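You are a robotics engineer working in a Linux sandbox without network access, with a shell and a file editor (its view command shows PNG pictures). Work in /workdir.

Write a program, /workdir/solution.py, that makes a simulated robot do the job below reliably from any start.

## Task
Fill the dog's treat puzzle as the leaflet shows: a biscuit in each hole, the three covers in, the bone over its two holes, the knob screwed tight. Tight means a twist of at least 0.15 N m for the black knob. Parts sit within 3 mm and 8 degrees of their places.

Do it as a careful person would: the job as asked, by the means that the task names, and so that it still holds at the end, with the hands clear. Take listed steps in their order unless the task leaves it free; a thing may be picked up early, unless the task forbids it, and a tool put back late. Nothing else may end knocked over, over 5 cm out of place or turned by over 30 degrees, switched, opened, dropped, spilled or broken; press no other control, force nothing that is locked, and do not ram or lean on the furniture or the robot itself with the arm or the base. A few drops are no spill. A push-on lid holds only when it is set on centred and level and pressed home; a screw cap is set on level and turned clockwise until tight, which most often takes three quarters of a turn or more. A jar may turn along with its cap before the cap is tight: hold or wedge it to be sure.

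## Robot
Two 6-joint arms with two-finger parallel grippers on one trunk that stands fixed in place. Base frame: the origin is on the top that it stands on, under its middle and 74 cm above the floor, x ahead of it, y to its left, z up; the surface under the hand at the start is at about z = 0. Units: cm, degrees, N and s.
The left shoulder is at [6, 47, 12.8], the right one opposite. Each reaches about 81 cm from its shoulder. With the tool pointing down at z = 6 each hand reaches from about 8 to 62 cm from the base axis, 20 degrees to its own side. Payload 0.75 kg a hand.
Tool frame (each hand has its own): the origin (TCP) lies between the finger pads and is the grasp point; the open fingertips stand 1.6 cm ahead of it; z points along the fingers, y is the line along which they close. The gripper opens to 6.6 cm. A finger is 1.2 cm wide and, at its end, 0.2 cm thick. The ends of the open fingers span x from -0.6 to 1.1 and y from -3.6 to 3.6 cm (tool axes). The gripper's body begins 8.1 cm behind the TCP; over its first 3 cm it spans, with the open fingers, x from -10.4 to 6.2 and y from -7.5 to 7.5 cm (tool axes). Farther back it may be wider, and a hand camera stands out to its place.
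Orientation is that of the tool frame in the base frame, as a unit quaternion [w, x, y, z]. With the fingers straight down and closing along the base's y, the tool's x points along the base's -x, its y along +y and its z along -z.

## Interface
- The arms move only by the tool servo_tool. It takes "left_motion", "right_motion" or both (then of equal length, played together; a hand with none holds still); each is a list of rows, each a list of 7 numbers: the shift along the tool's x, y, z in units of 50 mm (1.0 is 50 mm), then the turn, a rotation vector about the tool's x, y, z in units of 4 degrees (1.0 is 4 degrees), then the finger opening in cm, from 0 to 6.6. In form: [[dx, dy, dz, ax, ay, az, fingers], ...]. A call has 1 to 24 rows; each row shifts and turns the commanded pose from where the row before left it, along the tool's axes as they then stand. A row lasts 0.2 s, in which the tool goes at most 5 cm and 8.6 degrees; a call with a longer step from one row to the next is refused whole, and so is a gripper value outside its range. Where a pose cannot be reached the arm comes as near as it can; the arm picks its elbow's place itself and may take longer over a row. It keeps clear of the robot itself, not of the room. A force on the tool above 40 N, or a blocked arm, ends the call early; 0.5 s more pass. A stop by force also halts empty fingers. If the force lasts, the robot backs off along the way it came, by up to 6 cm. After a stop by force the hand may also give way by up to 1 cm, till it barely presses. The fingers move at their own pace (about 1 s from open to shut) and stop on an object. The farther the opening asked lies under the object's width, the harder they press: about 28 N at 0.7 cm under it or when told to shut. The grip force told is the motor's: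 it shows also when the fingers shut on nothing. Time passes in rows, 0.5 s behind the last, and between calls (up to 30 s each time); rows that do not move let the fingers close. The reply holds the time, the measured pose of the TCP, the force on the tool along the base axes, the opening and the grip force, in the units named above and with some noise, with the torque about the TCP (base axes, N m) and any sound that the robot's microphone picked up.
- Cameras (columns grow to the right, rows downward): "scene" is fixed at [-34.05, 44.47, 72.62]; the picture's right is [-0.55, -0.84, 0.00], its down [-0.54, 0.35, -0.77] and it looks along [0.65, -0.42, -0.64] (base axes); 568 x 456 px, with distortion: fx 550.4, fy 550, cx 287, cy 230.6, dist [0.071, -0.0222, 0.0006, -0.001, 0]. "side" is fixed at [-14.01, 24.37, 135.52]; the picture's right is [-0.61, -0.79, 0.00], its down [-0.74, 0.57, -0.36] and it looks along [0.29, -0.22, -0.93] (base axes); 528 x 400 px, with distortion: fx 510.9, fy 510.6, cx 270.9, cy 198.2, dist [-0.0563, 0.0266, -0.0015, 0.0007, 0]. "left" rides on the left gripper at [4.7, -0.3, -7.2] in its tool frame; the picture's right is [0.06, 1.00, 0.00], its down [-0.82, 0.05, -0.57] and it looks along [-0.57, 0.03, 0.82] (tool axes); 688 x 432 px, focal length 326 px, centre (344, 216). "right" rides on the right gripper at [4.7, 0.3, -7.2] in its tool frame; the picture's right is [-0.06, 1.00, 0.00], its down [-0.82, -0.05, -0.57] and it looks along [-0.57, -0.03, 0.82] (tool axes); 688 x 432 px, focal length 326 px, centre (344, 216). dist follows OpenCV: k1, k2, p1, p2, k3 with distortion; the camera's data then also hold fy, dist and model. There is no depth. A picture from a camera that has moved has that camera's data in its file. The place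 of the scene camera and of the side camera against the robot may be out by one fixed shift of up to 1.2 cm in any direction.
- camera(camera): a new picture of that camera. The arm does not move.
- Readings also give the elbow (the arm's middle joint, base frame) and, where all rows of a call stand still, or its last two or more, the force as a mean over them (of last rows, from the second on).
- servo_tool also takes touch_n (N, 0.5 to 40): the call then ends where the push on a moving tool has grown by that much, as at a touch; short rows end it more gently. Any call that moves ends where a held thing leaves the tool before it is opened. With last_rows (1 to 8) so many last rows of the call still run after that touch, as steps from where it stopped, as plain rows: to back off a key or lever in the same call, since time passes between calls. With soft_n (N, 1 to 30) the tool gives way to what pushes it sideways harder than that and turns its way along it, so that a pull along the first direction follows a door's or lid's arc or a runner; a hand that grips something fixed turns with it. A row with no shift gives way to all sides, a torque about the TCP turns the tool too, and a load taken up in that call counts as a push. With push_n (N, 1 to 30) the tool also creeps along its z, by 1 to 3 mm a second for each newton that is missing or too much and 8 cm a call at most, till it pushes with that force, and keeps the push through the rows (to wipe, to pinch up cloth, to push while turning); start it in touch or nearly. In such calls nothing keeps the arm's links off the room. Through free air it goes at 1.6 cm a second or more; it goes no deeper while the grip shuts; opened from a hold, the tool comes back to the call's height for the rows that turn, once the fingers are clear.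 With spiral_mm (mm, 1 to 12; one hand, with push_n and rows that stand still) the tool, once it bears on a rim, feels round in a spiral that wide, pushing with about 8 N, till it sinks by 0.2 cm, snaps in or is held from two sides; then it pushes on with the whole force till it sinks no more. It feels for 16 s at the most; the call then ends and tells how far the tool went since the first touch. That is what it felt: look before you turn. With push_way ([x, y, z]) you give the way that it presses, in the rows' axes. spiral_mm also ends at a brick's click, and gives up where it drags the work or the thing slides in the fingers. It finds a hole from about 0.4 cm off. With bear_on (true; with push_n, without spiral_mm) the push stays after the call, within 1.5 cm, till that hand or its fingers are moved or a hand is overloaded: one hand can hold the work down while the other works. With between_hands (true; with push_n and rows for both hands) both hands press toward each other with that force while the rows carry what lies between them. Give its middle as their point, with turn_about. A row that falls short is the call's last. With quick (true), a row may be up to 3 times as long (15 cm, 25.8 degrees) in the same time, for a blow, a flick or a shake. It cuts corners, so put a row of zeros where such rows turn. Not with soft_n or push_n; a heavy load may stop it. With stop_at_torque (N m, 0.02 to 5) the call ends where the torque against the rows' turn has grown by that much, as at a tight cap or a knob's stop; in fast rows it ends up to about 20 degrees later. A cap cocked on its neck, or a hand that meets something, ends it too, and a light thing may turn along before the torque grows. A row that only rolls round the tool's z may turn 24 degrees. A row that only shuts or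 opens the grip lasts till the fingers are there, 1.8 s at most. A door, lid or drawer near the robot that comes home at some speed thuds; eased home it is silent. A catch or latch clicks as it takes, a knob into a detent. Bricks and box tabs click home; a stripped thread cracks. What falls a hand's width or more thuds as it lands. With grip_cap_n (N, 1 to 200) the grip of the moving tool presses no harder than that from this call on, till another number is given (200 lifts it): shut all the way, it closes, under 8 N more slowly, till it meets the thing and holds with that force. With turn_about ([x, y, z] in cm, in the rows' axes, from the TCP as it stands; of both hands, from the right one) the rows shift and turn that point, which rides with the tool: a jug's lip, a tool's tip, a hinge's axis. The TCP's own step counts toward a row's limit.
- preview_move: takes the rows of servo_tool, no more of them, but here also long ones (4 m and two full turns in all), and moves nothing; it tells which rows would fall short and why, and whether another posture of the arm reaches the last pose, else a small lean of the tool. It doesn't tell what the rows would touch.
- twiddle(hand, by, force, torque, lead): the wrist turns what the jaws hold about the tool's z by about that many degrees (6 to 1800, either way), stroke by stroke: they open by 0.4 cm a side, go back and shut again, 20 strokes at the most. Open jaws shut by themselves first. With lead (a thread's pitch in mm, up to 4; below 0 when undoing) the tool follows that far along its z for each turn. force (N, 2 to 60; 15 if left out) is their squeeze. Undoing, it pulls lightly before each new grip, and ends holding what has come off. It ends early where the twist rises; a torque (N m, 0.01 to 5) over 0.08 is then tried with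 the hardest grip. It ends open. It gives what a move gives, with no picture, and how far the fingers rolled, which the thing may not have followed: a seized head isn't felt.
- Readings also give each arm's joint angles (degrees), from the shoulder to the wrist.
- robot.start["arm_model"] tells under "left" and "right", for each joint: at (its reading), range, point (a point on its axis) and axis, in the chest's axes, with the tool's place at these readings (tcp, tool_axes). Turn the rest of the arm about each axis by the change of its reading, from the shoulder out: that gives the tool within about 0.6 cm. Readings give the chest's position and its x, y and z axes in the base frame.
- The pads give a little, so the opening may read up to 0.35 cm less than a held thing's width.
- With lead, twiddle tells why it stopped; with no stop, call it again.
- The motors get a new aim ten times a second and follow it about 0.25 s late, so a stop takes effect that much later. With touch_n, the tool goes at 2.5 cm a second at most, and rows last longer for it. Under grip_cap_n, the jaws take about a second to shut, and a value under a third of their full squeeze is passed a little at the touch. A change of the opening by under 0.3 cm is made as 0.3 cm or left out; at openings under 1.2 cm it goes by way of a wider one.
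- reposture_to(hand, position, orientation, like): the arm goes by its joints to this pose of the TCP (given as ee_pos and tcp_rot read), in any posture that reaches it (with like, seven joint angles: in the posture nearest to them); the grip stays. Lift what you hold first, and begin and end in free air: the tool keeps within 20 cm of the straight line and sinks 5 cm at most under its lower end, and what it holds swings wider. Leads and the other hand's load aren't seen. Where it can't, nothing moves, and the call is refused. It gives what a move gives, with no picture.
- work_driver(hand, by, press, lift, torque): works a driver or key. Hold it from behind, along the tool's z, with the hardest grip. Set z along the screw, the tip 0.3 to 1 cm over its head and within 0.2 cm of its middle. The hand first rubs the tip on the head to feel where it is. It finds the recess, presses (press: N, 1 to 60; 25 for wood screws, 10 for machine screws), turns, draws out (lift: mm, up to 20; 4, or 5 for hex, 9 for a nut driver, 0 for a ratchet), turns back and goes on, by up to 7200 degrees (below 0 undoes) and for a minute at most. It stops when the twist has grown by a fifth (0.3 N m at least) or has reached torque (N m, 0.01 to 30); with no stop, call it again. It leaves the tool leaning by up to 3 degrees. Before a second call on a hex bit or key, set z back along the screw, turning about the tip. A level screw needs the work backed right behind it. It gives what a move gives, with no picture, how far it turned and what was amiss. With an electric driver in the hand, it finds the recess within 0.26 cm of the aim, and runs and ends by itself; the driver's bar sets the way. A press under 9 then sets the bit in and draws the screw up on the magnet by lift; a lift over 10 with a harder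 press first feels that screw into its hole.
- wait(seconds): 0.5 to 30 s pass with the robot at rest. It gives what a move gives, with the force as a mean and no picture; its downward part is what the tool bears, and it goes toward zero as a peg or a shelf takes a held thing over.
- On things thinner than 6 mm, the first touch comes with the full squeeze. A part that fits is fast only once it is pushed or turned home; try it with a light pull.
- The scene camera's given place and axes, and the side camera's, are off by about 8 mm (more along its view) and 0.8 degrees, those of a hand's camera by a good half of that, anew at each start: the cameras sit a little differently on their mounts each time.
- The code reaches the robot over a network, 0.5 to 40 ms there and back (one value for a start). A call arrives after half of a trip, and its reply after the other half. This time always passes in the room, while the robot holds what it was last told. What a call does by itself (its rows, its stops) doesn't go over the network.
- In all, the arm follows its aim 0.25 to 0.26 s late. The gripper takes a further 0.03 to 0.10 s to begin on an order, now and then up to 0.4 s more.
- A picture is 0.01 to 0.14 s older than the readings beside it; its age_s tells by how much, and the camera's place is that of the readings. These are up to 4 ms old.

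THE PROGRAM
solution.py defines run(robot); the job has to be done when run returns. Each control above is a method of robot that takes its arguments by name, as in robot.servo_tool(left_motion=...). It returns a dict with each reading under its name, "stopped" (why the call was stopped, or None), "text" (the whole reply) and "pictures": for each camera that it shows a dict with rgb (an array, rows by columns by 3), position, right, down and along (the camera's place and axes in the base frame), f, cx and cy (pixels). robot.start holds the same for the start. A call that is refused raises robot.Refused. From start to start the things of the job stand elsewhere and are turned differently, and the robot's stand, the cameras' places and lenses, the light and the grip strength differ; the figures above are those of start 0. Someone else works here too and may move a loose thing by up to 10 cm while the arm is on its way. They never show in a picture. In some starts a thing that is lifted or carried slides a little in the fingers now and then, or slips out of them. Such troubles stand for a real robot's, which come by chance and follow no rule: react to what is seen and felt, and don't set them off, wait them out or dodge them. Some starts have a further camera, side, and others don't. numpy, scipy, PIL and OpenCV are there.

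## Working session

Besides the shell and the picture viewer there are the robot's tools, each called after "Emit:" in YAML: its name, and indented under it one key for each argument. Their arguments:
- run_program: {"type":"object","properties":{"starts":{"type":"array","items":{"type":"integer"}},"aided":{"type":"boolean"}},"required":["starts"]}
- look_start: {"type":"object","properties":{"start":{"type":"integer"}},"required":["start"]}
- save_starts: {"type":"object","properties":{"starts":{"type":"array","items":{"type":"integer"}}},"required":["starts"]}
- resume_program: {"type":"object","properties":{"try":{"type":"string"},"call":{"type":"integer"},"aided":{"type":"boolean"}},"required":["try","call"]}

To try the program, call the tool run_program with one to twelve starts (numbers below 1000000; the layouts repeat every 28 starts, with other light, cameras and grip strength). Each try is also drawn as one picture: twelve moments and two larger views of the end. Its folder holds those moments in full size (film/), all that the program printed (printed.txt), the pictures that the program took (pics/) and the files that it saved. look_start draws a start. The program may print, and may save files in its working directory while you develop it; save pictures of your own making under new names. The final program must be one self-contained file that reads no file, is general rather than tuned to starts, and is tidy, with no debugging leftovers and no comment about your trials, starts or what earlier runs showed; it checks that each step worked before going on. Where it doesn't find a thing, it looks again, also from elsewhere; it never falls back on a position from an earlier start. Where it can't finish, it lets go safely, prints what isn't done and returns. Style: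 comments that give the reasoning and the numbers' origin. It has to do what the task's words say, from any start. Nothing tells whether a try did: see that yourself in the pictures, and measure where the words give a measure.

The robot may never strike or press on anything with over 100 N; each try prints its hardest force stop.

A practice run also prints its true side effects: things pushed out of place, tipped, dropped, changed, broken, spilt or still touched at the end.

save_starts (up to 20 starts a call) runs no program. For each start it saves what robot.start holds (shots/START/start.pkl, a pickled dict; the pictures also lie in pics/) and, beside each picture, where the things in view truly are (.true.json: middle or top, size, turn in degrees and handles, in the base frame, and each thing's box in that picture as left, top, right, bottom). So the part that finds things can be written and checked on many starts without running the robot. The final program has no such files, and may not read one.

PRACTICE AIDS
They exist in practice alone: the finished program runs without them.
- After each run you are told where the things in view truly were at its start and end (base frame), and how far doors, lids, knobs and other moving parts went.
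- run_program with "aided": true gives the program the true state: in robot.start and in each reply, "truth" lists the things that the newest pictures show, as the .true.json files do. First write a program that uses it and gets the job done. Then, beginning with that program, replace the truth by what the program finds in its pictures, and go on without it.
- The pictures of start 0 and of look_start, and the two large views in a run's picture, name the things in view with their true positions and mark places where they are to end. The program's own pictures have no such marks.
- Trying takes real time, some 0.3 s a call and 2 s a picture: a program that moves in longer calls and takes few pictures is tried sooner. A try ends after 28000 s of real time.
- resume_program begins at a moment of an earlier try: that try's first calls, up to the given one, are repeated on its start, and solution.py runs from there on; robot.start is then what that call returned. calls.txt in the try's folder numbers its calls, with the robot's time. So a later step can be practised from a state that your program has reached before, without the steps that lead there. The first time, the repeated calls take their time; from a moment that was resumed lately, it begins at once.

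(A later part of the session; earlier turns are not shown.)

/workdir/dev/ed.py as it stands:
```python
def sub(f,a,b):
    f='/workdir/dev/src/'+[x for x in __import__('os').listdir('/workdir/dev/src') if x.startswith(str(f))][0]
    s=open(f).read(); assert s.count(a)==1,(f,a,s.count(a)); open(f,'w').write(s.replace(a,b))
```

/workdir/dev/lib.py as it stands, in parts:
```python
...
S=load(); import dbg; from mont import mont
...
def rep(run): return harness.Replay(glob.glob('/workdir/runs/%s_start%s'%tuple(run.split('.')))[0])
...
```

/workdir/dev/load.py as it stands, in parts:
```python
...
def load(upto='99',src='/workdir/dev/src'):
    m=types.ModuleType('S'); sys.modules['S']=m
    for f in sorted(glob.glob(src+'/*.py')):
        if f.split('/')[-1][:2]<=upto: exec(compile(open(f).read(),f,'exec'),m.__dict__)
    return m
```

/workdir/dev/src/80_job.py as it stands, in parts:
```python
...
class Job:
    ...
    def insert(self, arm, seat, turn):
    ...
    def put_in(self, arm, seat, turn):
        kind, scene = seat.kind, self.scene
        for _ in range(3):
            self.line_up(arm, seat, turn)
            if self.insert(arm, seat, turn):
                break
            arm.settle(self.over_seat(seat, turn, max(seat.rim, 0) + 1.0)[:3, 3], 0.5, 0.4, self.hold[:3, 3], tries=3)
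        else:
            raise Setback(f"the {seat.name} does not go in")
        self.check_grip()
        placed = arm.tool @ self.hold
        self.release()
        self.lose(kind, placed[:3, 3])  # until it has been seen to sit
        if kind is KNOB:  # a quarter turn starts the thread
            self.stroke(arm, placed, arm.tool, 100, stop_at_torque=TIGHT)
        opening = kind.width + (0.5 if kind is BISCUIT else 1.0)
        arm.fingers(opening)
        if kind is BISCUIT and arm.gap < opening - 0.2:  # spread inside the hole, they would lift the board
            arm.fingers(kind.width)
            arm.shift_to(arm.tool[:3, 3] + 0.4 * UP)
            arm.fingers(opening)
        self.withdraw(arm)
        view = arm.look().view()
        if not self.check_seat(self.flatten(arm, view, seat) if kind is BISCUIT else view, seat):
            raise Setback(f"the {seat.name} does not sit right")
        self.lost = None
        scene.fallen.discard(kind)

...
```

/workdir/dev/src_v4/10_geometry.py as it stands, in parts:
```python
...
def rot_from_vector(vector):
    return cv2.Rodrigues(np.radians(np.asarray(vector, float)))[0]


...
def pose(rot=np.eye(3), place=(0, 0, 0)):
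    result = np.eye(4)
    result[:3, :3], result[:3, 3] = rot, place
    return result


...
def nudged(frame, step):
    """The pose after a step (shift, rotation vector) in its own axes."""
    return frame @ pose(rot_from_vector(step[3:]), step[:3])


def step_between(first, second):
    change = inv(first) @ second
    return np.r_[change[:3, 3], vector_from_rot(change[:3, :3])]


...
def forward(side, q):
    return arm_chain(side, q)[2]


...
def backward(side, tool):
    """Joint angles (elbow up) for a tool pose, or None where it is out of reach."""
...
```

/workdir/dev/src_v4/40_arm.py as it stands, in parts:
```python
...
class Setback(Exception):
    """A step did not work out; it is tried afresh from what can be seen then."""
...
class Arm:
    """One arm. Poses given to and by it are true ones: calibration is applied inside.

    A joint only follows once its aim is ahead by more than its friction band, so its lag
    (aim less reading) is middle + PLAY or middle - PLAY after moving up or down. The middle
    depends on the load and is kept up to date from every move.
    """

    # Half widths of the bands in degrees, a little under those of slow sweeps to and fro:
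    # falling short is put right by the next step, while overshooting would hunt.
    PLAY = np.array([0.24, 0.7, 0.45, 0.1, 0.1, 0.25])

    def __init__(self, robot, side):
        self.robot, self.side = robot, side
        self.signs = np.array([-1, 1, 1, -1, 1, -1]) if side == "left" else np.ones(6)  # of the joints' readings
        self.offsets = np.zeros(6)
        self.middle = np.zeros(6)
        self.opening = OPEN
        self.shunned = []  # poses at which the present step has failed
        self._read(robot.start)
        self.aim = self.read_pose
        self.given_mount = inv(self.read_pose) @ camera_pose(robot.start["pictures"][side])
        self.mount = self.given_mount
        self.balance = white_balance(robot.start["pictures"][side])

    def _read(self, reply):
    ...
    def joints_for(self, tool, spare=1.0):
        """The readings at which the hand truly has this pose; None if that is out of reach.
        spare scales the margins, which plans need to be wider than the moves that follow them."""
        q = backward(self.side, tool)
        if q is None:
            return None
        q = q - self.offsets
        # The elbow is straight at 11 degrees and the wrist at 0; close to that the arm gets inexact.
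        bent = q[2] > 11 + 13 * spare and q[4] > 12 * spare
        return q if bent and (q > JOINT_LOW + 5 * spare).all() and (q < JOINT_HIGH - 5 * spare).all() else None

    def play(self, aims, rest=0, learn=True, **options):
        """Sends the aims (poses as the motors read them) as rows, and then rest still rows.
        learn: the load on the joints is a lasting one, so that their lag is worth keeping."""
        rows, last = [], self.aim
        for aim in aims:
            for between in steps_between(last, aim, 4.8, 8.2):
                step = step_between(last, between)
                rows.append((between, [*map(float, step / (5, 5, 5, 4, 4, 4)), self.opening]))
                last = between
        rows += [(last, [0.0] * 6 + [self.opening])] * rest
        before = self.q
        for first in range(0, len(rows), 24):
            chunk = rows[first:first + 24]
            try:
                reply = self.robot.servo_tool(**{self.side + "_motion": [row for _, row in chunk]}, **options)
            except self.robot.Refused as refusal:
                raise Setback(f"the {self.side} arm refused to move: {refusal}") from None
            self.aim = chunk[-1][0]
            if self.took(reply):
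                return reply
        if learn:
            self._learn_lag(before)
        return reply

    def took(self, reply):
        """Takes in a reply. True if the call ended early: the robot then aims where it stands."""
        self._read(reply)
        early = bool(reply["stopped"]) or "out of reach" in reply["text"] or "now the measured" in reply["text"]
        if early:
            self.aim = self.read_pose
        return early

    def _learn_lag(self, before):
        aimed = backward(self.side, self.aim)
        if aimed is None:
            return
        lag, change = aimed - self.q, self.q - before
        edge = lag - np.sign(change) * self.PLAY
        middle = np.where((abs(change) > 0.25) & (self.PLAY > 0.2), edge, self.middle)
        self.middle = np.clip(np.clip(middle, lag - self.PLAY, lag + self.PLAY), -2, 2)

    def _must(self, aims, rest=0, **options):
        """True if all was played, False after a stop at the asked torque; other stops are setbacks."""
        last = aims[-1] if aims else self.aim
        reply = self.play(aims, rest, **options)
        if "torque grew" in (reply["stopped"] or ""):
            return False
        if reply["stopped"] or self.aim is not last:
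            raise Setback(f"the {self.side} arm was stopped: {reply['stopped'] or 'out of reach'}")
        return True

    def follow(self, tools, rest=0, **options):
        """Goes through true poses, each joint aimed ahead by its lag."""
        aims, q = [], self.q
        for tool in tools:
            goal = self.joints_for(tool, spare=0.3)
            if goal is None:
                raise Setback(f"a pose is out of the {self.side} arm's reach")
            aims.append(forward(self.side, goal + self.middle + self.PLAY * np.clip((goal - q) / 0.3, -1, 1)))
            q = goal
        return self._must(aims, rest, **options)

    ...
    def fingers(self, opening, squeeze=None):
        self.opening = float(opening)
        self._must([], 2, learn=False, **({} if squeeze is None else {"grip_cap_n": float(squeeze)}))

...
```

```bash
cd /workdir/dev; cp -r src src_v5; grep -n "\.play(\|took(\|\.aim\b\|\.middle" src/[5-8]*.py harness.py; cat harness.py | head -90
```

```text
src/80_job.py:568:            arm.play([], 6, learn=False)  # empty fingers need a second to shut
"""dev only: logs all replies, traces the job's steps, replays offline"""
import sys,pickle,time,traceback,functools,copy,os,json
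import numpy as np,cv2
np.set_printoptions(precision=2,suppress=True,linewidth=250)
STD=('time_s','left_','right_','chest','taken','left joints allow','right joints allow','stops so far')
class Rec:
    def __init__(s,robot): s._r=robot; s.start=robot.start; s.Refused=robot.Refused; s.log=[]; s.n=0; s.t=0; s.truth=robot.start.get('truth'); s.npic=0
    def __getattr__(s,name):
        def call(**kw):
            o=getattr(s._r,name)(**kw); s.n+=1; s.t=o.get('time_s',s.t); s.truth=o.get('truth',s.truth); r=dict(o)
            if o.get('pictures'):
                s.npic+=1; r['pictures']={k:{**v,'rgb':cv2.imencode('.png',v['rgb'],[cv2.IMWRITE_PNG_COMPRESSION,1])[1]} for k,v in o['pictures'].items()}
            s.log.append((name,kw,r)); ex=[l for l in o['text'].split('\n') if l and not l.startswith(STD)]
            if ex or o.get('stopped'): print('   ! call',s.n,name,o.get('stopped'),ex)
            return o
        return call
    def save(s): pickle.dump((s.start,[None]*(s.n-len(s.log))+s.log),open('rec.pkl','wb'))
class Replay:
    class Refused(Exception): pass
    def __init__(s,d): s.start,s.log=pickle.load(open(d+'/rec.pkl','rb')); s.i=sum(x is None for x in s.log); s.d=d
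    def __getattr__(s,name):
        def call(**kw):
            if s.i>=len(s.log): raise SystemExit('end of log')
            n,k,o=s.log[s.i]; s.i+=1
            if n!=name: raise SystemExit('diverged at %d'%s.i)
            o=dict(o)
            if o.get('pictures'): o['pictures']={k:{**v,'rgb':cv2.imdecode(v['rgb'],1)} for k,v in o['pictures'].items()}
            return o
        return call
def short(S,x):
    if isinstance(x,np.ndarray): return '[%.2f %.2f %.2f|%.1f %.1f]'%(*x[:3,3],S.yaw_of(x),S.lean_of(x)) if x.shape==(4,4) else str(x) if x.size<7 else 'arr'
    if isinstance(x,(float,np.floating)): return '%.2f'%x
    if isinstance(x,S.Arm): return x.side[0].upper()
    if isinstance(x,S.Thing): return x.kind.name+short(S,x.pose)
    if isinstance(x,(S.Kind,S.Seat)): return x.name
    if isinstance(x,S.Fit): return 'fit%s s%.2f n%d'%(short(S,x.pose),x.score,x.count)
    if isinstance(x,S.Move): return 'move(%.1f %s tilt %.0f turn %d)'%(x.cost,x.arm and x.arm.side,np.degrees(np.arcsin(x.grip[2,0]))*-1 if x.grip is not None else 0,x.turn)+short(S,x.goal)
    if isinstance(x,(tuple,list)): return '('+' '.join(short(S,a) for a in x[:6])+')'
    if isinstance(x,(bool,np.bool_,int,str,type(None))): return str(x)
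    return '_'
def trace(S,rec,extra={}):
    depth=[0]
    def wrap(cls,name,pre=True,post=None):
        f=getattr(cls,name,None)
        if f is None: return
        @functools.wraps(f)
        def g(*a,**k):
            head=' '*depth[0]+name+' '+' '.join(short(S,x) for x in a[1:])
            if pre: print('#%d t%.0f %s'%(rec.n,rec.t,head))
            depth[0]+=1; n0=rec.n; t0=time.process_time()
            try: r=f(*a,**k)
            except S.Setback as e:
                if not getattr(e,'told',0): e.told=1; print('#%d SETBACK in %s: %s'%(rec.n,name,e))
                raise
            finally: depth[0]-=1
            if post or not pre: print('#%d   %s -> %s %s'%(rec.n,head if not pre else ' '*depth[0]+name,short(S,r),post(a,r,rec.n-n0,time.process_time()-t0) if post else ''))
            return r
        setattr(cls,name,g)
    def hold(a,r,n,t):
        j=a[0]; P=a[1].tool()@j.hold; tr=[x for x in (rec.truth or []) if j.held.kind.name.split()[0] in x['name'].replace('round dog','') and np.linalg.norm(np.array(x['centre'][:2])-P[:2,3])<3]
        return 'hold %s axis %s at %s %s'%(j.hold[:3,3],j.hold[:3,2]*57.3,short(S,P),[(x['centre'],x['yaw'],x['tilt']) for x in tr] or '')
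    J=S.Job
    for n in 'calibrate search see_board take line_up put_in put_down set_aside tighten examine inspect find_lost'.split(): wrap(J,n)
    wrap(S,'plan_fetch',False,lambda a,r,n,t:'cpu %.1f'%t); wrap(S,'locate_fallen',False,lambda a,r,n,t:'cpu %.1f'%t); wrap(J,'twist',False); wrap(J,'sight',False); wrap(J,'measure_hold',False,hold); wrap(J,'lower',False,lambda a,r,n,t:'%d calls miss %s F %s'%(n,a[3]-S.carry(a[1].tool,a[2]),a[1].force)); wrap(S,'biscuit_top',False)
    wrap(S.Arm,'settle',False,lambda a,r,n,t:'%d calls miss %s'%(n,a[1]-S.carry(a[0].tool,a[4] if len(a)>4 else np.zeros(3)))); wrap(S.Arm,'fingers',False,lambda a,r,n,t:'gap %.2f'%a[0].gap)
    wrap(S.Scene,'track_board',False,lambda a,r,n,t:short(S,a[0].board)); wrap(S.Scene,'see_leaflet',False,lambda a,r,n,t:short(S,a[0].leaflet)+' %.0f'%a[0].leaflet_votes.max())
    wrap(S.Calibration,'solve',False,lambda a,r,n,t:'n %d cost %.1f'%(len(a[0].boards),a[0].cost)); wrap(J,'insert',False)
    wrap(J,'check_seat',False); wrap(S.Scene,'seat_miss',False); wrap(J,'wind_back',False)
    F=S.Arm.follow
    def follow(a,*x,**k):
        if sys._getframe(1).f_code.co_name=='shift_to': print('#%d FALLBACK in shift_to from %s q %s'%(rec.n,sys._getframe(2).f_code.co_name,a.q))
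        return F(a,*x,**k)
    S.Arm.follow=follow
    f=S.Scene.enter
    def enter(s,kind,placed,*a,**k):
        n=len(s.loose); r=f(s,kind,placed,*a,**k)
        if len(s.loose)>n: print('#%d    new %s %s'%(rec.n,kind.name,short(S,placed)))
        return r
    S.Scene.enter=enter
def dump(S,job,f):
    if hasattr(job.scene.leaflet_votes,'max') and job.calibrated: job.scene.leaflet_votes=0
    class P(pickle.Pickler):
        def persistent_id(s,o):
            if isinstance(o,S.Kind): return ('kind',o.name)
            if isinstance(o,(Rec,Replay)): return ('robot',)
    P(open(f,'wb')).dump(job)
def restore(S,rec,f):
    class U(pickle.Unpickler):
        def persistent_load(s,p): return rec if p[0]=='robot' else next(k for k in S.KINDS if k.name==p[1])
    return U(open(f,'rb')).load()
```

```bash
cd /workdir/dev; python - <<'E'
from ed import sub
sub(40,'''    PLAY = np.array([0.24, 0.7, 0.45, 0.1, 0.1, 0.25])
''','''    PLAY = np.array([0.24, 0.7, 0.45, 0.1, 0.1, 0.25])
    # The middles under the arm's own weight, and how the lags scatter from pose to pose.
    SAG = np.array([0, -0.7, -0.5, 0, -0.1, 0])
    SCATTER = np.array([0.25, 0.9, 0.8, 0.2, 0.35, 0.3])
''')
sub(40,'''        self.aim = self.read_pose
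        self.given_mount''','''        self._reset_aim()
        self.given_mount''')
sub(40,'''        """Sends the aims (poses as the motors read them) as rows, and then rest still rows.
        learn: the load on the joints is a lasting one, so that their lag is worth keeping."""
''','''        """Sends the aims (poses as the motors read them) as rows, and then rest still rows.
        learn: the load on the joints is a lasting one, so that their lag is worth keeping.
        True if all was played, False after a stop at the asked torque; other stops are setbacks."""
''')
s=open('src/40_arm.py').read()
a=s.index('            self.aim = chunk[-1][0]'); b=s.index('    def follow(')
s=s[:a]+'''            self.aim = chunk[-1][0]
            self._read(reply)
            if reply["stopped"] or "out of reach" in reply["text"] or "now the measured" in reply["text"]:
                self._reset_aim()
                if "torque grew" in (reply["stopped"] or ""):
                    return False
                raise Setback(f"the {self.side} arm was stopped: {reply['stopped'] or 'out of reach'}")
        if learn:
            self._correct_aim(self.q - before)
            self._learn_lag(self.q - before)
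        return True

    def _reset_aim(self):
        """The robot does not tell its aim. At the start and after a stop, that lies within the sag of the hand."""
        self.aim = self.first_aim = self.read_pose
        self.aim_variance = np.diag(np.square([0.6, 0.6, 0.6, 1.0, 1.0, 1.0]))

    def _correct_aim(self, change):
        """Rows are steps, so an error in the first aim stays in all later ones, as one shift and turn.
        A Kalman filter draws it from the lags after long moves, which end in free air."""
        def corrected(step):
            return nudged(self.first_aim, step) @ inv(self.first_aim) @ self.aim

        aimed = [backward(self.side, corrected(step)) for step in np.vstack([np.zeros(6), 0.01 * np.eye(6)])]
        if abs(change).max() < 5 or any(q is None or abs(q - self.q).max() > 10 for q in aimed):
            return
        rates = (np.array(aimed[1:]) - aimed[0]).T / 0.01
        gain = self.aim_variance @ rates.T @ inv(rates @ self.aim_variance @ rates.T + np.diag(self.SCATTER**2))
        self.aim = corrected(gain @ (self.q + self.SAG + self.PLAY * np.clip(change, -1, 1) - aimed[0]))
        self.aim_variance -= gain @ rates @ self.aim_variance

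    def _learn_lag(self, change):
        aimed = backward(self.side, self.aim)
        if aimed is None:
            return
        lag = aimed - self.q
        edge = lag - np.sign(change) * self.PLAY
        middle = np.where((abs(change) > 0.25) & (self.PLAY > 0.2), edge, self.middle)
        # Against something that blocks it, the aim must not run ever farther ahead: 2 degrees are about 25 N.
        self.middle = np.clip(np.clip(middle, lag - self.PLAY, lag + self.PLAY), self.SAG - 2, self.SAG + 2)

'''+s[b:]
s=s.replace('self._must(','self.play(')
open('src/40_arm.py','w').write(s)
E
grep -n "_must\|play(" src/*.py; grep -n "^from\|^import" src/*.py
cat > /tmp/e6.py <<'E'
import sys; sys.path.insert(0,'/workdir/dev')
from lib import *
np.set_printoptions(precision=2,suppress=True,linewidth=190)
def go(rb,side,filt):
    a=S.Arm(rb,side); L=[];M=[];J=[]
    for n,(name,args,r,*_) in enumerate(rb.log,1):
        if name!='servo_tool' or side+'_motion' not in args: continue
        before=a.q
        for row in np.array(args[side+'_motion']): a.aim=a.aim@S.pose(S.rot_from_vector(row[3:6]*4),row[:3]*5)
        a._read(r)
        if r['stopped'] or 'out of reach' in r['text']: a._reset_aim(); continue
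        if 'grip_cap_n' in args or 'stop_at_torque' in args: continue
        b=S.backward(side,a.aim); ch=a.q-before
        if b is None: continue
        if abs(ch).max()>5: M.append(b-a.q-a.middle-a.PLAY*np.clip(ch/.3,-1,1))
        if filt:
            old=a.aim; a._correct_aim(ch); J.append(S.step_between(old,a.aim))
        a._learn_lag(ch); L.append(a.middle-(a.SAG if filt else 0))
    return np.array(L),np.array(M),np.array(J)
for run in sys.argv[1:]:
    rb=rep(run)
    for side in ('left','right'):
        L0,M0,_=go(rb,side,0); L,M,J=go(rb,side,1)
        print(run,side[0],'|mid|95%',np.percentile(abs(L0),95,0),'->',np.percentile(abs(L),95,0),'clip',(abs(L0)>1.99).any(1).sum(),(abs(L)>1.99).any(1).sum(),' pred rms',np.sqrt((M0**2).mean(0)),'->',np.sqrt((M**2).mean(0)))
E
OMP_NUM_THREADS=1 python /tmp/e6.py 045.406 045.409 045.412 045.320 044.409 041.322 041.323 039.309 042.340
```

```text
src/40_arm.py:81:    def play(self, aims, rest=0, learn=True, **options):
src/40_arm.py:149:        return self.play(aims, rest, **options)
src/40_arm.py:156:            self.play([forward(self.side, self.q + bend * swing) for bend in range(6, 31, 6)])
src/40_arm.py:179:        self.play(aims)
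src/40_arm.py:193:        self.play([], 2, learn=False, **({} if squeeze is None else {"grip_cap_n": float(squeeze)}))
src/80_job.py:568:            arm.play([], 6, learn=False)  # empty fingers need a second to shut
src/10_geometry.py:1:import collections
src/10_geometry.py:2:import copy
src/10_geometry.py:3:import functools
src/10_geometry.py:4:import itertools
src/10_geometry.py:6:import cv2
src/10_geometry.py:7:import numpy as np
src/10_geometry.py:8:from numpy.linalg import inv, norm
src/10_geometry.py:9:from scipy.interpolate import RegularGridInterpolator
src/10_geometry.py:10:from scipy.ndimage import convolve1d
src/10_geometry.py:11:from scipy.optimize import least_squares
src/10_geometry.py:12:from scipy.spatial.transform import Rotation
045.406 l |mid|95% [0.53 1.3  0.98 0.8  1.09 0.92] -> [0.38 1.03 0.75 0.28 0.57 0.56] clip 3 1  pred rms [0.41 0.79 0.69 0.35 0.36 0.45] -> [0.33 0.75 0.67 0.19 0.35 0.36]
045.406 r |mid|95% [0.54 2.7  1.5  1.1  1.95 0.64] -> [0.28 1.11 0.85 0.21 0.59 0.34] clip 138 1  pred rms [0.43 0.87 1.2  0.59 0.68 0.41] -> [0.31 0.8  0.83 0.27 0.44 0.35]
045.409 l |mid|95% [0.49 0.97 0.84 1.1  0.78 1.72] -> [0.31 0.73 0.58 0.2  0.44 0.42] clip 4 0  pred rms [0.35 0.68 0.65 0.58 0.37 0.5 ] -> [0.21 0.61 0.4  0.22 0.26 0.28]
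045.409 r |mid|95% [0.53 1.57 1.5  0.8  1.42 0.62] -> [0.3  1.15 0.85 0.27 0.58 0.46] clip 3 0  pred rms [0.41 0.83 0.85 0.77 0.59 0.44] -> [0.21 0.76 0.56 0.23 0.36 0.33]
045.412 l |mid|95% [0.38 0.73 0.71 0.85 0.7  0.84] -> [0.26 0.74 0.69 0.22 0.45 0.41] clip 0 0  pred rms [0.3  0.5  0.57 0.55 0.31 0.47] -> [0.21 0.49 0.51 0.25 0.28 0.31]
045.412 r |mid|95% [0.29 1.1  1.21 0.7  1.1  0.44] -> [0.21 0.76 0.54 0.21 0.5  0.29] clip 0 0  pred rms [0.24 0.71 0.75 0.53 0.52 0.32] -> [0.17 0.6  0.5  0.19 0.35 0.23]
045.320 l |mid|95% [0.35 1.15 1.32 0.83 0.91 1.08] -> [0.27 0.79 0.77 0.18 0.57 0.59] clip 1 0  pred rms [0.3  0.58 0.58 0.42 0.41 0.41] -> [0.23 0.51 0.41 0.21 0.33 0.31]
045.320 r |mid|95% [0.43 0.89 0.7  0.88 0.51 0.76] -> [0.22 0.63 0.51 0.27 0.38 0.35] clip 0 0  pred rms [0.33 0.59 0.56 0.68 0.37 0.45] -> [0.2  0.61 0.39 0.24 0.29 0.23]
044.409 l |mid|95% [0.52 0.77 0.71 1.12 0.54 0.91] -> [0.27 0.71 0.54 0.17 0.49 0.38] clip 1 0  pred rms [0.38 0.63 0.49 0.62 0.36 0.45] -> [0.22 0.68 0.4  0.21 0.29 0.33]
044.409 r |mid|95% [0.72 0.94 0.88 1.2  0.73 0.99] -> [0.43 0.76 0.75 0.22 0.57 0.36] clip 0 0  pred rms [0.65 0.67 0.73 0.95 0.47 0.67] -> [0.3  0.69 0.56 0.25 0.37 0.32]
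041.322 l |mid|95% [0.54 0.89 0.67 1.09 1.3  0.99] -> [0.28 1.06 0.61 0.19 0.81 0.41] clip 0 0  pred rms [0.3  0.66 0.44 0.36 0.31 0.35] -> [0.22 0.61 0.31 0.17 0.24 0.27]
041.322 r |mid|95% [0.67 1.7  1.5  1.37 0.95 0.97] -> [0.22 0.81 0.61 0.21 0.4  0.43] clip 2 0  pred rms [0.4  1.05 0.77 0.72 0.45 0.35] -> [0.25 0.72 0.53 0.31 0.31 0.23]
041.323 l |mid|95% [0.4  1.35 1.1  0.88 0.86 0.65] -> [0.3  1.05 0.72 0.2  0.62 0.39] clip 1 1  pred rms [0.36 0.63 0.6  0.67 0.46 0.42] -> [0.29 0.64 0.49 0.19 0.39 0.35]
041.323 r |mid|95% [0.36 1.61 1.5  0.96 1.29 1.05] -> [0.13 1.06 0.75 0.29 0.66 0.57] clip 1 0  pred rms [0.35 0.7  0.76 0.66 0.44 0.46] -> [0.21 0.53 0.5  0.25 0.29 0.37]
039.309 l |mid|95% [0.31 1.18 1.01 0.82 0.94 1.4 ] -> [0.3  0.99 0.54 0.23 0.47 0.44] clip 5 0  pred rms [0.31 0.72 0.63 0.53 0.39 0.41] -> [0.24 0.68 0.45 0.2  0.28 0.32]
039.309 r |mid|95% [0.63 0.85 0.67 1.07 0.53 0.91] -> [0.28 0.78 0.46 0.28 0.44 0.3 ] clip 1 0  pred rms [0.48 0.56 0.43 0.83 0.31 0.72] -> [0.35 0.59 0.43 0.43 0.27 0.47]
042.340 l |mid|95% [0.85 0.92 0.73 1.49 0.64 1.42] -> [0.26 0.78 0.46 0.27 0.43 0.45] clip 1 0  pred rms [0.63 0.62 0.44 0.91 0.37 0.79] -> [0.27 0.63 0.39 0.29 0.31 0.4 ]
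042.340 r |mid|95% [0.34 1.26 0.66 1.16 0.69 1.68] -> [0.23 0.68 0.52 0.31 0.57 0.53] clip 6 0  pred rms [0.27 0.58 0.37 0.37 0.28 0.36] -> [0.21 0.53 0.32 0.19 0.26 0.29]
```

```bash
cd /workdir/dev; python - <<'E'
from ed import sub
sub(40,'''        """The robot does not tell its aim. At the start and after a stop, that lies within the sag of the hand."""
        self.aim = self.first_aim = self.read_pose
''','''        """The robot does not tell its aim. At the start and after a stop, the hand hangs under it by about its sag."""
        self.middle = self.SAG
        self.aim = self.first_aim = forward(self.side, self.q + self.SAG)
''')
sub(40,'''        self.middle = np.zeros(6)
''','')
E
cat > /tmp/e7.py <<'E'
import sys; sys.path.insert(0,'/workdir/dev')
from lib import *
np.set_printoptions(precision=2,suppress=True,linewidth=190)
def go(rb,side):
    a=S.Arm(rb,side); out=[]; why='start'; k=0; Es=[]
    raw=a.aim
    def close():
        if k>=3: out.append((why,S.step_between(a.first_aim, a.aim@S.inv(raw)@a.first_aim)))
    for n,(name,args,r,*_) in enumerate(rb.log,1):
        if name!='servo_tool' or side+'_motion' not in args: continue
        before=a.q; a0,r0=a.aim,raw
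        for row in np.array(args[side+'_motion']):
            d=S.pose(S.rot_from_vector(row[3:6]*4),row[:3]*5); a.aim=a.aim@d; raw=raw@d
        a._read(r)
        if r['stopped'] or 'out of reach' in r['text']:
            close(); a._reset_aim(); raw=a.aim; k=0; why=(r['stopped'] or 'reach')[-75:-50]; continue
        if 'grip_cap_n' in args or 'stop_at_torque' in args: continue
        ch=a.q-before; k+=abs(ch).max()>5
        a._correct_aim(ch); a._learn_lag(ch)
    close(); return out
R={}
for run in sys.argv[1:]:
    rb=rep(run)
    for side in ('left','right'):
        for why,e in go(rb,side): R.setdefault(why,[]).append(e)
for k,v in R.items(): v=np.array(v); print(k,len(v),'mean',v.mean(0),'sd',v.std(0))
E
OMP_NUM_THREADS=1 python /tmp/e7.py 045.406 045.409 045.412 045.320 044.409 041.322 041.323 039.309 042.340 042.341 042.342 042.343 042.344 040.322 2>&1 | tail; sed -n 24,135p src/40_arm.py
```

```text
start 28 mean [-0.   -0.01 -0.01  0.04  0.06 -0.  ] sd [0.07 0.05 0.12 0.13 0.19 0.07]
torque grew by the amount 14 mean [-0.03 -0.01 -0.1   0.05 -0.21 -0.99] sd [0.07 0.04 0.13 0.08 0.16 0.25]
 5 mean [-0.03 -0.03  0.   -0.14  0.01  0.01] sd [0.11 0.2  0.06 0.17 0.13 0.57]


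class Arm:
    """One arm. Poses given to and by it are true ones: calibration is applied inside.

    A joint only follows once its aim is ahead by more than its friction band, so its lag
    (aim less reading) is middle + PLAY or middle - PLAY after moving up or down. The middle
    depends on the load and is kept up to date from every move.
    """

    # Half widths of the bands in degrees, a little under those of slow sweeps to and fro:
    # falling short is put right by the next step, while overshooting would hunt.
    PLAY = np.array([0.24, 0.7, 0.45, 0.1, 0.1, 0.25])
    # The middles under the arm's own weight, and how the lags scatter from pose to pose.
    SAG = np.array([0, -0.7, -0.5, 0, -0.1, 0])
    SCATTER = np.array([0.25, 0.9, 0.8, 0.2, 0.35, 0.3])

    def __init__(self, robot, side):
        self.robot, self.side = robot, side
        self.signs = np.array([-1, 1, 1, -1, 1, -1]) if side == "left" else np.ones(6)  # of the joints' readings
        self.offsets = np.zeros(6)
        self.opening = OPEN
        self.shunned = []  # poses at which the present step has failed
        self._read(robot.start)
        self._reset_aim()
        self.given_mount = inv(self.read_pose) @ camera_pose(robot.start["pictures"][side])
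        self.mount = self.given_mount
        self.balance = white_balance(robot.start["pictures"][side])

    def _read(self, reply):
        w, x, y, z = reply[self.side + "_tcp_rot"]
        self.read_pose = pose(Rotation.from_quat([x, y, z, w]).as_matrix(), reply[self.side + "_ee_pos"])
        # The joints are read to 0.1 degrees, the TCP's place to 0.1 mm. The third reading is always 0.
        q = np.delete(reply[self.side + "_joint angles"], 2) * self.signs
        rates = point_rates(self.side, q)
        miss = self.read_pose[:3, 3] - forward(self.side, q)[:3, 3]
        self.q = q + rates.T @ np.linalg.solve(rates @ rates.T + 0.04 * np.eye(3), miss)
        self.force = np.array(reply[self.side + "_force"])
        self.gap = reply[self.side + "_finger_gap"]
        self.torque = np.array(reply[self.side + "_wrist_torque"])

    @property
    def tool(self):
        return forward(self.side, self.q + self.offsets)

    def joints_for(self, tool, spare=1.0):
        """The readings at which the hand truly has this pose; None if that is out of reach.
        spare scales the margins, which plans need to be wider than the moves that follow them."""
        q = backward(self.side, tool)
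        if q is None:
            return None
        q = q - self.offsets
        # The elbow is straight at 11 degrees and the wrist at 0; close to that the arm gets inexact.
        bent = q[2] > 11 + 13 * spare and q[4] > 12 * spare
        return q if bent and (q > JOINT_LOW + 5 * spare).all() and (q < JOINT_HIGH - 5 * spare).all() else None

    def play(self, aims, rest=0, learn=True, **options):
        """Sends the aims (poses as the motors read them) as rows, and then rest still rows.
        learn: the load on the joints is a lasting one, so that their lag is worth keeping.
        True if all was played, False after a stop at the asked torque; other stops are setbacks."""
        rows, last = [], self.aim
        for aim in aims:
            for between in steps_between(last, aim, 4.8, 8.2):
                step = step_between(last, between)
                rows.append((between, [*map(float, step / (5, 5, 5, 4, 4, 4)), self.opening]))
                last = between
        rows += [(last, [0.0] * 6 + [self.opening])] * rest
        before = self.q
        for first in range(0, len(rows), 24):
            chunk = rows[first:first + 24]
            try:
                reply = self.robot.servo_tool(**{self.side + "_motion": [row for _, row in chunk]}, **options)
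            except self.robot.Refused as refusal:
                raise Setback(f"the {self.side} arm refused to move: {refusal}") from None
            self.aim = chunk[-1][0]
            self._read(reply)
            if reply["stopped"] or "out of reach" in reply["text"] or "now the measured" in reply["text"]:
                self._reset_aim()
                if "torque grew" in (reply["stopped"] or ""):
                    return False
                raise Setback(f"the {self.side} arm was stopped: {reply['stopped'] or 'out of reach'}")
        if learn:
            self._correct_aim(self.q - before)
            self._learn_lag(self.q - before)
        return True

    def _reset_aim(self):
        """The robot does not tell its aim. At the start and after a stop, the hand hangs under it by about its sag."""
        self.middle = self.SAG
        self.aim = self.first_aim = forward(self.side, self.q + self.SAG)
        self.aim_variance = np.diag(np.square([0.6, 0.6, 0.6, 1.0, 1.0, 1.0]))

    def _correct_aim(self, change):
        """Rows are steps, so an error in the first aim stays in all later ones, as one shift and turn.
        A Kalman filter draws it from the lags after long moves, which end in free air."""
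        def corrected(step):
            return nudged(self.first_aim, step) @ inv(self.first_aim) @ self.aim

        aimed = [backward(self.side, corrected(step)) for step in np.vstack([np.zeros(6), 0.01 * np.eye(6)])]
        if abs(change).max() < 5 or any(q is None or abs(q - self.q).max() > 10 for q in aimed):
            return
        rates = (np.array(aimed[1:]) - aimed[0]).T / 0.01
        gain = self.aim_variance @ rates.T @ inv(rates @ self.aim_variance @ rates.T + np.diag(self.SCATTER**2))
        self.aim = corrected(gain @ (self.q + self.SAG + self.PLAY * np.clip(change, -1, 1) - aimed[0]))
        self.aim_variance -= gain @ rates @ self.aim_variance

    def _learn_lag(self, change):
        aimed = backward(self.side, self.aim)
        if aimed is None:
            return
        lag = aimed - self.q
        edge = lag - np.sign(change) * self.PLAY
```

```bash
cd /workdir/dev; sed -i 's/a._learn_lag(ch); L.append(a.middle-(a.SAG if filt else 0))/a._learn_lag(ch); L.append(a.middle-a.SAG)/' /tmp/e6.py; OMP_NUM_THREADS=1 python /tmp/e6.py 045.406 045.409 041.322 039.309 040.322 042.340
```

```text
045.406 l |mid|95% [0.61 1.19 0.81 0.78 0.83 0.79] -> [0.38 1.03 0.75 0.28 0.57 0.56] clip 3 1  pred rms [0.49 0.82 0.69 0.35 0.36 0.42] -> [0.33 0.75 0.67 0.18 0.35 0.35]
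045.406 r |mid|95% [0.72 2.   2.   0.57 1.22 0.55] -> [0.28 1.11 0.86 0.22 0.59 0.34] clip 90 1  pred rms [0.42 0.86 0.85 0.27 0.54 0.49] -> [0.32 0.81 0.82 0.25 0.44 0.36]
045.409 l |mid|95% [0.33 0.81 0.62 0.2  0.61 1.46] -> [0.31 0.74 0.54 0.19 0.42 0.41] clip 3 0  pred rms [0.2  0.65 0.43 0.16 0.25 0.27] -> [0.2  0.6  0.39 0.17 0.26 0.26]
045.409 r |mid|95% [0.3  1.22 1.11 0.43 0.7  0.44] -> [0.3  1.15 0.83 0.27 0.58 0.46] clip 0 0  pred rms [0.2  0.77 0.57 0.2  0.37 0.33] -> [0.2  0.76 0.56 0.2  0.36 0.33]
041.322 l |mid|95% [0.38 0.92 0.56 0.4  0.96 0.87] -> [0.28 1.06 0.47 0.19 0.81 0.41] clip 0 0  pred rms [0.27 0.64 0.35 0.18 0.25 0.26] -> [0.21 0.61 0.31 0.14 0.24 0.26]
041.322 r |mid|95% [0.69 1.25 1.21 0.44 0.68 0.79] -> [0.22 0.82 0.61 0.2  0.4  0.43] clip 0 0  pred rms [0.3  0.79 0.61 0.21 0.36 0.33] -> [0.24 0.71 0.53 0.19 0.31 0.21]
039.309 l |mid|95% [0.28 1.   0.67 0.24 0.65 1.18] -> [0.3  0.99 0.53 0.23 0.47 0.44] clip 2 0  pred rms [0.25 0.69 0.51 0.19 0.31 0.34] -> [0.24 0.65 0.43 0.2  0.28 0.32]
039.309 r |mid|95% [0.36 0.96 0.69 0.41 0.47 0.52] -> [0.28 0.77 0.43 0.27 0.43 0.3 ] clip 0 0  pred rms [0.3  0.55 0.35 0.25 0.27 0.37] -> [0.28 0.6  0.37 0.22 0.27 0.34]
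040.322 l |mid|95% [0.52 1.07 0.72 0.49 0.49 0.9 ] -> [0.33 0.87 0.43 0.18 0.41 0.63] clip 1 0  pred rms [0.33 0.67 0.4  0.22 0.27 0.33] -> [0.23 0.61 0.33 0.17 0.25 0.29]
040.322 r |mid|95% [0.99 1.64 1.65 0.4  1.06 0.87] -> [0.86 0.84 0.47 0.24 0.41 0.45] clip 4 0  pred rms [0.49 0.77 0.54 0.25 0.41 0.48] -> [0.31 0.67 0.43 0.22 0.26 0.25]
042.340 l |mid|95% [0.37 0.91 0.57 0.43 0.54 0.7 ] -> [0.25 0.75 0.46 0.27 0.43 0.45] clip 0 0  pred rms [0.3  0.61 0.43 0.26 0.31 0.41] -> [0.23 0.63 0.38 0.2  0.31 0.37]
042.340 r |mid|95% [0.29 0.74 0.75 0.31 0.58 1.63] -> [0.23 0.69 0.5  0.31 0.57 0.53] clip 4 0  pred rms [0.22 0.54 0.39 0.21 0.29 0.31] -> [0.2  0.53 0.32 0.17 0.26 0.3 ]
```

```bash
cd /workdir/dev; python - <<'E'
from ed import sub
sub(40,'''        self.read_pose = pose(Rotation.from_quat([x, y, z, w]).as_matrix(), reply[self.side + "_ee_pos"])
''','''        self.read_pose = pose(Rotation.from_quat([x, y, z, w]).as_matrix(), reply[self.side + "_ee_pos"])
''')
E
grep -n "plan_fetch\|SETBACK\|search\|examine\|take \|locate_fallen\|^biscuit\|new \|sight" ../runs/045_start406/out.txt | cut -c1-190 | sed -n 1,75p
```

```text
53:#40    new biscuit [21.30 32.97 0.03|0.0 0.0]
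54:#40    new round cover [10.08 13.03 -0.20|0.0 0.0]
55:#40    new square cover [24.02 -24.50 -0.10|13.2 0.0]
56:#40    new triangle cover [28.44 -14.07 -0.06|-51.1 0.0]
57:#40    new biscuit [5.67 19.77 -0.19|0.0 0.0]
58:#40    new bone [24.54 44.24 -0.13|-90.5 0.0]
59:#40    new knob [17.53 43.44 -0.07|0.0 0.0]
60:#40    new biscuit [12.51 32.32 -0.01|-0.0 0.0]
61:#40    new biscuit [17.86 45.15 -0.08|-0.0 0.0]
62:#40   plan_fetch biscuit under the round cover -> (biscuit[12.63 32.23 0.02|-0.0 0.0] move(2.0 left tilt 0 turn 100)[21.23 21.63 1.05|-92.2 0.0] True) cpu 0.6
63:#40 t82 take L biscuit[12.63 32.23 0.02|-0.0 0.0] [0.10 -0.28 2.44|0.0 180.0]
64:#44    sight L biscuit[12.63 32.23 0.02|-0.0 0.0] 2.00 -> None 
65:#46    sight L biscuit[12.30 32.39 -0.08|-0.0 0.0] 0.80 -> None 
87:#64   plan_fetch biscuit under the square cover -> (biscuit[21.24 32.94 -0.05|0.0 0.0] move(2.0 left tilt 0 turn 70)[20.81 12.40 1.01|-92.2 0.1] True) cpu 0.5
88:#64 t119 take L biscuit[21.24 32.94 -0.05|0.0 0.0] [0.19 -0.23 2.44|0.0 180.0]
89:#66    sight L biscuit[21.24 32.94 -0.05|0.0 0.0] 2.00 -> None 
90:#68    sight L biscuit[21.21 32.95 -0.11|0.0 0.0] 0.80 -> None 
112:#93   plan_fetch biscuit under the triangle cover -> (biscuit[5.71 20.01 -0.19|0.0 0.0] move(2.6 left tilt 0 turn 110)[19.95 3.20 1.02|-92.1 0.1] True) cpu 0.3
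113:#93 t152 take L biscuit[5.71 20.01 -0.19|0.0 0.0] [-0.00 -0.30 2.44|0.0 180.0]
114:#95    sight L biscuit[5.71 20.01 -0.19|0.0 0.0] 2.00 -> None 
115:#97    sight L biscuit[5.74 19.72 -0.03|0.0 0.0] 0.80 -> None 
137:#121   plan_fetch first biscuit under the bone -> (biscuit[18.04 44.69 -0.01|-0.0 0.0] move(inf None tilt 0 turn 0)None True) cpu 22.2
140:#121 t180  search biscuit [18.04 44.69 -0.01]
142:#125 t211   examine biscuit [17.79 44.96  0.8 ] 0
143:#125 t211   examine biscuit [16.92 39.68  0.8 ] 0
145:#127      locate_fallen biscuit [16.49 39.65  0.8 ] -> [16.65 39.32 0.08|-4.1 15.9] cpu 0.3
146:#127    new biscuit [16.65 39.32 0.08|-4.1 15.9]
147:#127   plan_fetch first biscuit under the bone -> (biscuit[16.65 39.32 0.08|-4.1 15.9] move(20.1 left tilt -32 turn 90)[30.08 16.89 0.97|-92.2 0.1] True) cpu 15.4
148:#127 t215 take L biscuit[16.65 39.32 0.08|-4.1 15.9] [0.64 -0.76 2.28|-50.0 148.0]
149:#129    new biscuit [17.86 44.92 -0.04|0.0 0.0]
150:#129    sight L biscuit[16.65 39.32 0.08|-4.1 15.9] 2.00 -> None 
151:#129 SETBACK in take: there is no room to grip the biscuit this way
153:#129   plan_fetch first biscuit under the bone -> (biscuit[16.54 39.63 -0.16|-4.1 0.0] move(18.9 left tilt -24 turn 80)[30.08 16.89 0.97|-92.2 0.1] True) cpu 17.9
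154:#129 t232 take L biscuit[16.54 39.63 -0.16|-4.1 0.0] [0.64 -0.54 2.36|-40.0 156.0]
155:#131    sight L biscuit[16.54 39.63 -0.16|-4.1 0.0] 2.00 -> None 
156:#131 SETBACK in take: there is no room to grip the biscuit this way
158:#131   plan_fetch first biscuit under the bone -> (biscuit[16.46 39.70 -0.21|-4.1 0.0] move(27.3 left tilt -24 turn 100)[30.08 16.89 0.97|-92.2 0.1] True) cpu 53.6
159:#131 t252 take L biscuit[16.46 39.70 -0.21|-4.1 0.0] [0.42 -0.73 2.36|-60.0 156.0]
160:#133    sight L biscuit[16.46 39.70 -0.21|-4.1 0.0] 2.00 -> None 
161:#135    sight L biscuit[16.50 39.72 -0.15|-4.1 0.0] 0.80 -> None 
183:#154   plan_fetch second biscuit under the bone -> (biscuit[17.88 44.96 -0.08|0.0 0.0] move(inf None tilt 0 turn 0)None True) cpu 21.5
186:#154 t306  search biscuit [17.88 44.96 -0.08]
188:#156 t332   examine biscuit [18.12 44.89  0.8 ] 0
200:#185 t408   examine biscuit [30.31 23.6   4.3 ] 0
202:#187      locate_fallen biscuit [30.22 23.46  4.3 ] -> None cpu 0.2
203:#187 t411   examine biscuit [29.54  1.87  4.3 ] 0
205:#189      locate_fallen biscuit [29.53  1.12  4.3 ] -> None cpu 0.2
218:#220 t478   examine biscuit [31.03  7.19  4.3 ] 0
227:#236 t516   examine biscuit [28.44  6.34  4.3 ] 0
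245:#273 t594   examine biscuit [20.01  4.15  4.3 ] 0
247:#276 t603   examine biscuit [21.01 22.05  4.3 ] 0
261:#307 t656 search biscuit [25.04 12.01  3.5 ]
263:#310 t664  examine biscuit [18.36 43.89  0.8 ] 60
265:#312     locate_fallen biscuit [17.84 44.86  0.8 ] -> [17.82 44.92 -0.11|-0.2 1.0] cpu 0.3
266:#312    new biscuit [17.82 44.92 -0.11|-0.2 1.0]
267:#312   plan_fetch second biscuit under the bone -> (biscuit[17.82 44.92 -0.11|-0.2 0.0] move(9.1 left tilt -16 turn 40)[29.87 7.28 1.03|-92.1 0.1] True) cpu 0.2
268:#312 t669 take L biscuit[17.82 44.92 -0.11|-0.2 0.0] [0.66 -0.12 2.41|-10.0 164.0]
269:#315    sight L biscuit[17.82 44.92 -0.11|-0.2 0.0] 2.00 -> None 
270:#317    sight L biscuit[17.78 44.90 0.06|-0.2 0.0] 0.80 -> None 
292:#335   plan_fetch round cover -> (round cover[10.32 12.92 -0.25|0.0 0.0] move(0.0 left tilt 0 turn 110)[21.26 21.63 2.65|-92.2 0.1] True) cpu 0.1
293:#335 t700 take L round cover[10.32 12.92 -0.25|0.0 0.0] [0.05 -0.30 3.49|0.0 180.0]
294:#337    sight L round cover[10.32 12.92 -0.25|0.0 0.0] 2.00 -> None 
295:#339    sight L round cover[10.22 13.05 0.05|0.0 0.0] 0.80 -> None 
316:#370   plan_fetch square cover -> (square cover[24.03 -24.60 -0.12|12.0 0.0] move(2.5 right tilt 16 turn 90)[20.79 12.40 2.66|-92.1 0.2] True) cpu 0.1
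317:#370 t732 take R square cover[24.03 -24.60 -0.12|12.0 0.0] [-0.03 -0.09 3.63|70.0 164.0]
318:#373    sight R square cover[24.03 -24.60 -0.12|12.0 0.0] 2.00 -> None 
319:#375    sight R square cover[24.14 -24.33 0.08|11.9 0.0] 0.80 -> None 
366:#531 SETBACK in put_in: the square cover does not go in
374:#543    new square cover [12.03 12.84 -0.08|0.2 0.4]
375:#543   plan_fetch square cover -> (square cover[12.03 12.84 -0.08|0.2 0.0] move(0.2 left tilt 0 turn 90)[20.87 12.42 2.63|-92.2 0.0] True) cpu 0.0
376:#543 t880 take L square cover[12.03 12.84 -0.08|0.2 0.0] [-0.00 -0.30 3.49|0.0 180.0]
377:#548    sight L square cover[12.03 12.84 -0.08|0.2 0.0] 2.00 -> None 
378:#550    sight L square cover[11.95 12.74 0.03|0.4 0.0] 0.80 -> None 
396:#573   plan_fetch triangle cover -> (triangle cover[28.58 -14.16 0.04|-51.4 0.0] move(0.2 right tilt 0 turn 0)[19.90 3.27 2.70|-92.1 0.2] True) cpu 0.1
397:#573 t914 take R triangle cover[28.58 -14.16 0.04|-51.4 0.0] [-0.19 0.23 3.49|0.0 180.0]
```

```bash
cd /workdir/dev; cat c7.py | head -50; cat > /tmp/e8.py <<'E'
import sys,re,glob
# all 'new' entries that match no true thing
sys.path.insert(0,'/workdir/dev')
import pickle,numpy as np
for d in sorted(glob.glob('/workdir/runs/04[01245]_start*')):
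    try: start,log=pickle.load(open(d+'/rec.pkl','rb'))
    except Exception as e: continue
    T=[(t['name'],np.array(t['centre'])) for r in [start]+[l[2] for l in log] for t in r.get('truth',[]) or []]
    for l in open(d+'/out.txt'):
        m=re.match(r'#(\d+) +new ([a-z ]+) \[(\S+) (\S+) (\S+)\|',l)
        if not m: continue
        p=np.array([float(m[3]),float(m[4])]); k=m[2]
        ds=[np.linalg.norm(c[:2]-p) for n,c in T if k in n]
        if min(ds,default=99)>2: print(d.split('/')[-1],l.strip(),round(min(ds,default=99),1))
E
python /tmp/e8.py; grep -n "KNOB = \|KNOB=" -A4 src/25_things.py; grep -n "def colour_maps" -A32 src/30_vision.py
```

```text
"""regression of hold / seat / board / survey fits; usage: c7.py srcdir out.pkl"""
import sys,glob,re,pickle,numpy as np,harness
from load import load
S=load(src='/workdir/dev/'+sys.argv[1]); out={}
for d in sorted(glob.glob('/workdir/runs/039_*')+glob.glob('/workdir/runs/040_*')):
    rb=harness.Replay(d); L=open(d+'/out.txt').read().split('\n')
    def at(n):
        job=harness.restore(S,rb,d+'/st/%d.pkl'%n); rb.i=n-1; job.scene.margin=1
        return job,job.arms[rb.log[n-1][1]['camera']=='right'].look()
    for l in L:
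        m=re.match(r'#(\d+) +measure_hold',l)
        if m:
            n=int(m[1]); job,sh=at(n)
            if job.held is None: continue
            ok=job.measure_hold(sh); job.scene.track_board(job.without_load(sh))
            out['hold',d[-12:],n]=(job.held.kind.name,ok,sh.tool()@job.hold,job.scene.board,rb.log[n-1][2].get('truth'))
        m=re.match(r'#(\d+) +seat_miss _ ([a-z ]+) ->',l)
        if m:
            n=int(m[1]); job,sh=at(n); seat=next(s for s in job.scene.seats if s.name==m[2]); f=job.scene.seat_miss(sh.view(),seat)
            out['seat',d[-12:],n,m[2]]=(seat.kind.name,f.score,f.pose,S.sits(seat,f,.5 if seat.kind is S.BISCUIT else .35))
    ns=sorted(int(f.split('/')[-1][:-4]) for f in glob.glob(d+'/st/*.pkl'))
    job0,_=at(next(n for n in ns if at(n)[0].calibrated))
    for n in ns[:18]:
        rb.i=n-1; sh=at(n)[1]; a=job0.arms[sh.arm.side=='right']; sh=S.Shot(a,sh.picture,sh.q,sh.gap); job0.scene.loose=[]; job0.scene.survey(sh.view(),a)
        out['survey',d[-12:],n]=([(t.kind.name,t.pose) for t in job0.scene.loose],rb.start['truth']+rb.log[n-1][2].get('truth',[]))
pickle.dump(out,open(sys.argv[2],'wb'))
045_start406 #40    new knob [17.53 43.44 -0.07|0.0 0.0] 33.7
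59:KNOB = Kind("knob", knob_shape(), "black", 0, width=3.2, tips=0.75, squeeze=FIRM)
60-BISCUIT_DOTS = at_height(circle(0.55, count=6), 0)
61-KINDS = (ROUND_COVER, SQUARE_COVER, TRIANGLE_COVER, BONE, KNOB, BISCUIT)
62-
63-# The board's frame has its origin in the middle of the top face, x along its length and y
6:def colour_maps(rgb):
7-    """For each material how much each pixel looks like it, from 0 to 1.
8-
9-    The logs of red and of blue over green change little with light and shade. Typical
10-    (red, blue): table (-0.3, -0.5), wood (0.2, -0.8), biscuit (0.7, -1.2), covers (1.8, -0.6),
11-    (-0.7, 0.6) and (-1.0, -1.2), bone and knob (0, -0.1). Faces that are lit by the board turn
12-    towards its colour, and wood in the shade reddens, though less than a biscuit as dark.
13-    """
14-    log = np.log(rgb + 8)
15-    red, blue, bright = log[..., 0] - log[..., 1], log[..., 2] - log[..., 1], rgb.max(2)
16-    dark = -1.2 * np.log(rgb[..., :2].mean(2) + 15)
17-    warm = ramp(-blue, 0.25, 0.45)
18-    off_table = ramp(red, -0.22, -0.08)
19-    return {
20-        "dark": dark,
21-        "finger": np.minimum(dark, -1.2 * np.log(50)),  # without the edges between a finger's own faces
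22-        "table": ramp(-red, 0.05, 0.18) * ramp(-blue, 0.05, 0.2),
23-        "wood": ramp(red, -0.15, 0.12) * warm * ramp(-red, -1.1, -0.7),
24-        "biscuit": ramp(red + 0.0015 * bright, 0.68, 0.88) * warm * ramp(-red, -1.5, -1.1),
25-        "red": ramp(red + 0.25 * blue, 0.6, 1.0),
26-        "blue": 0.5 * ramp(blue, -0.42, -0.1) + 0.5 * ramp(blue - 0.5 * red, 0.1, 0.55),
27-        "green": ramp(-red - 0.6 * blue, 0.7, 1.1) * ramp(-blue, 0.2, 0.5),
28-        "white": off_table * ramp(blue, -0.6, -0.38) * ramp(-red, -0.4, -0.25) * ramp(bright, 60, 130),
29-        "black": np.maximum(ramp(-bright, -50, -25), off_table * ramp(-red, -0.7, -0.5) * ramp(-bright, -125, -75)),
30-    }
31-
32-
33-def white_balance(picture):
34-    """Gains that take a camera's colour cast out, going by the green of the table."""
35-    log = np.log(cv2.GaussianBlur(picture["rgb"].astype(np.float32), (0, 0), 1) + 8)
36-    red, blue = log[..., 0] - log[..., 1], log[..., 2] - log[..., 1]
37-    green = (red < -0.08) & (red > -0.7) & (blue < -0.15) & (log[..., 1] > 4)
38-    if green.mean() < 0.03:
```

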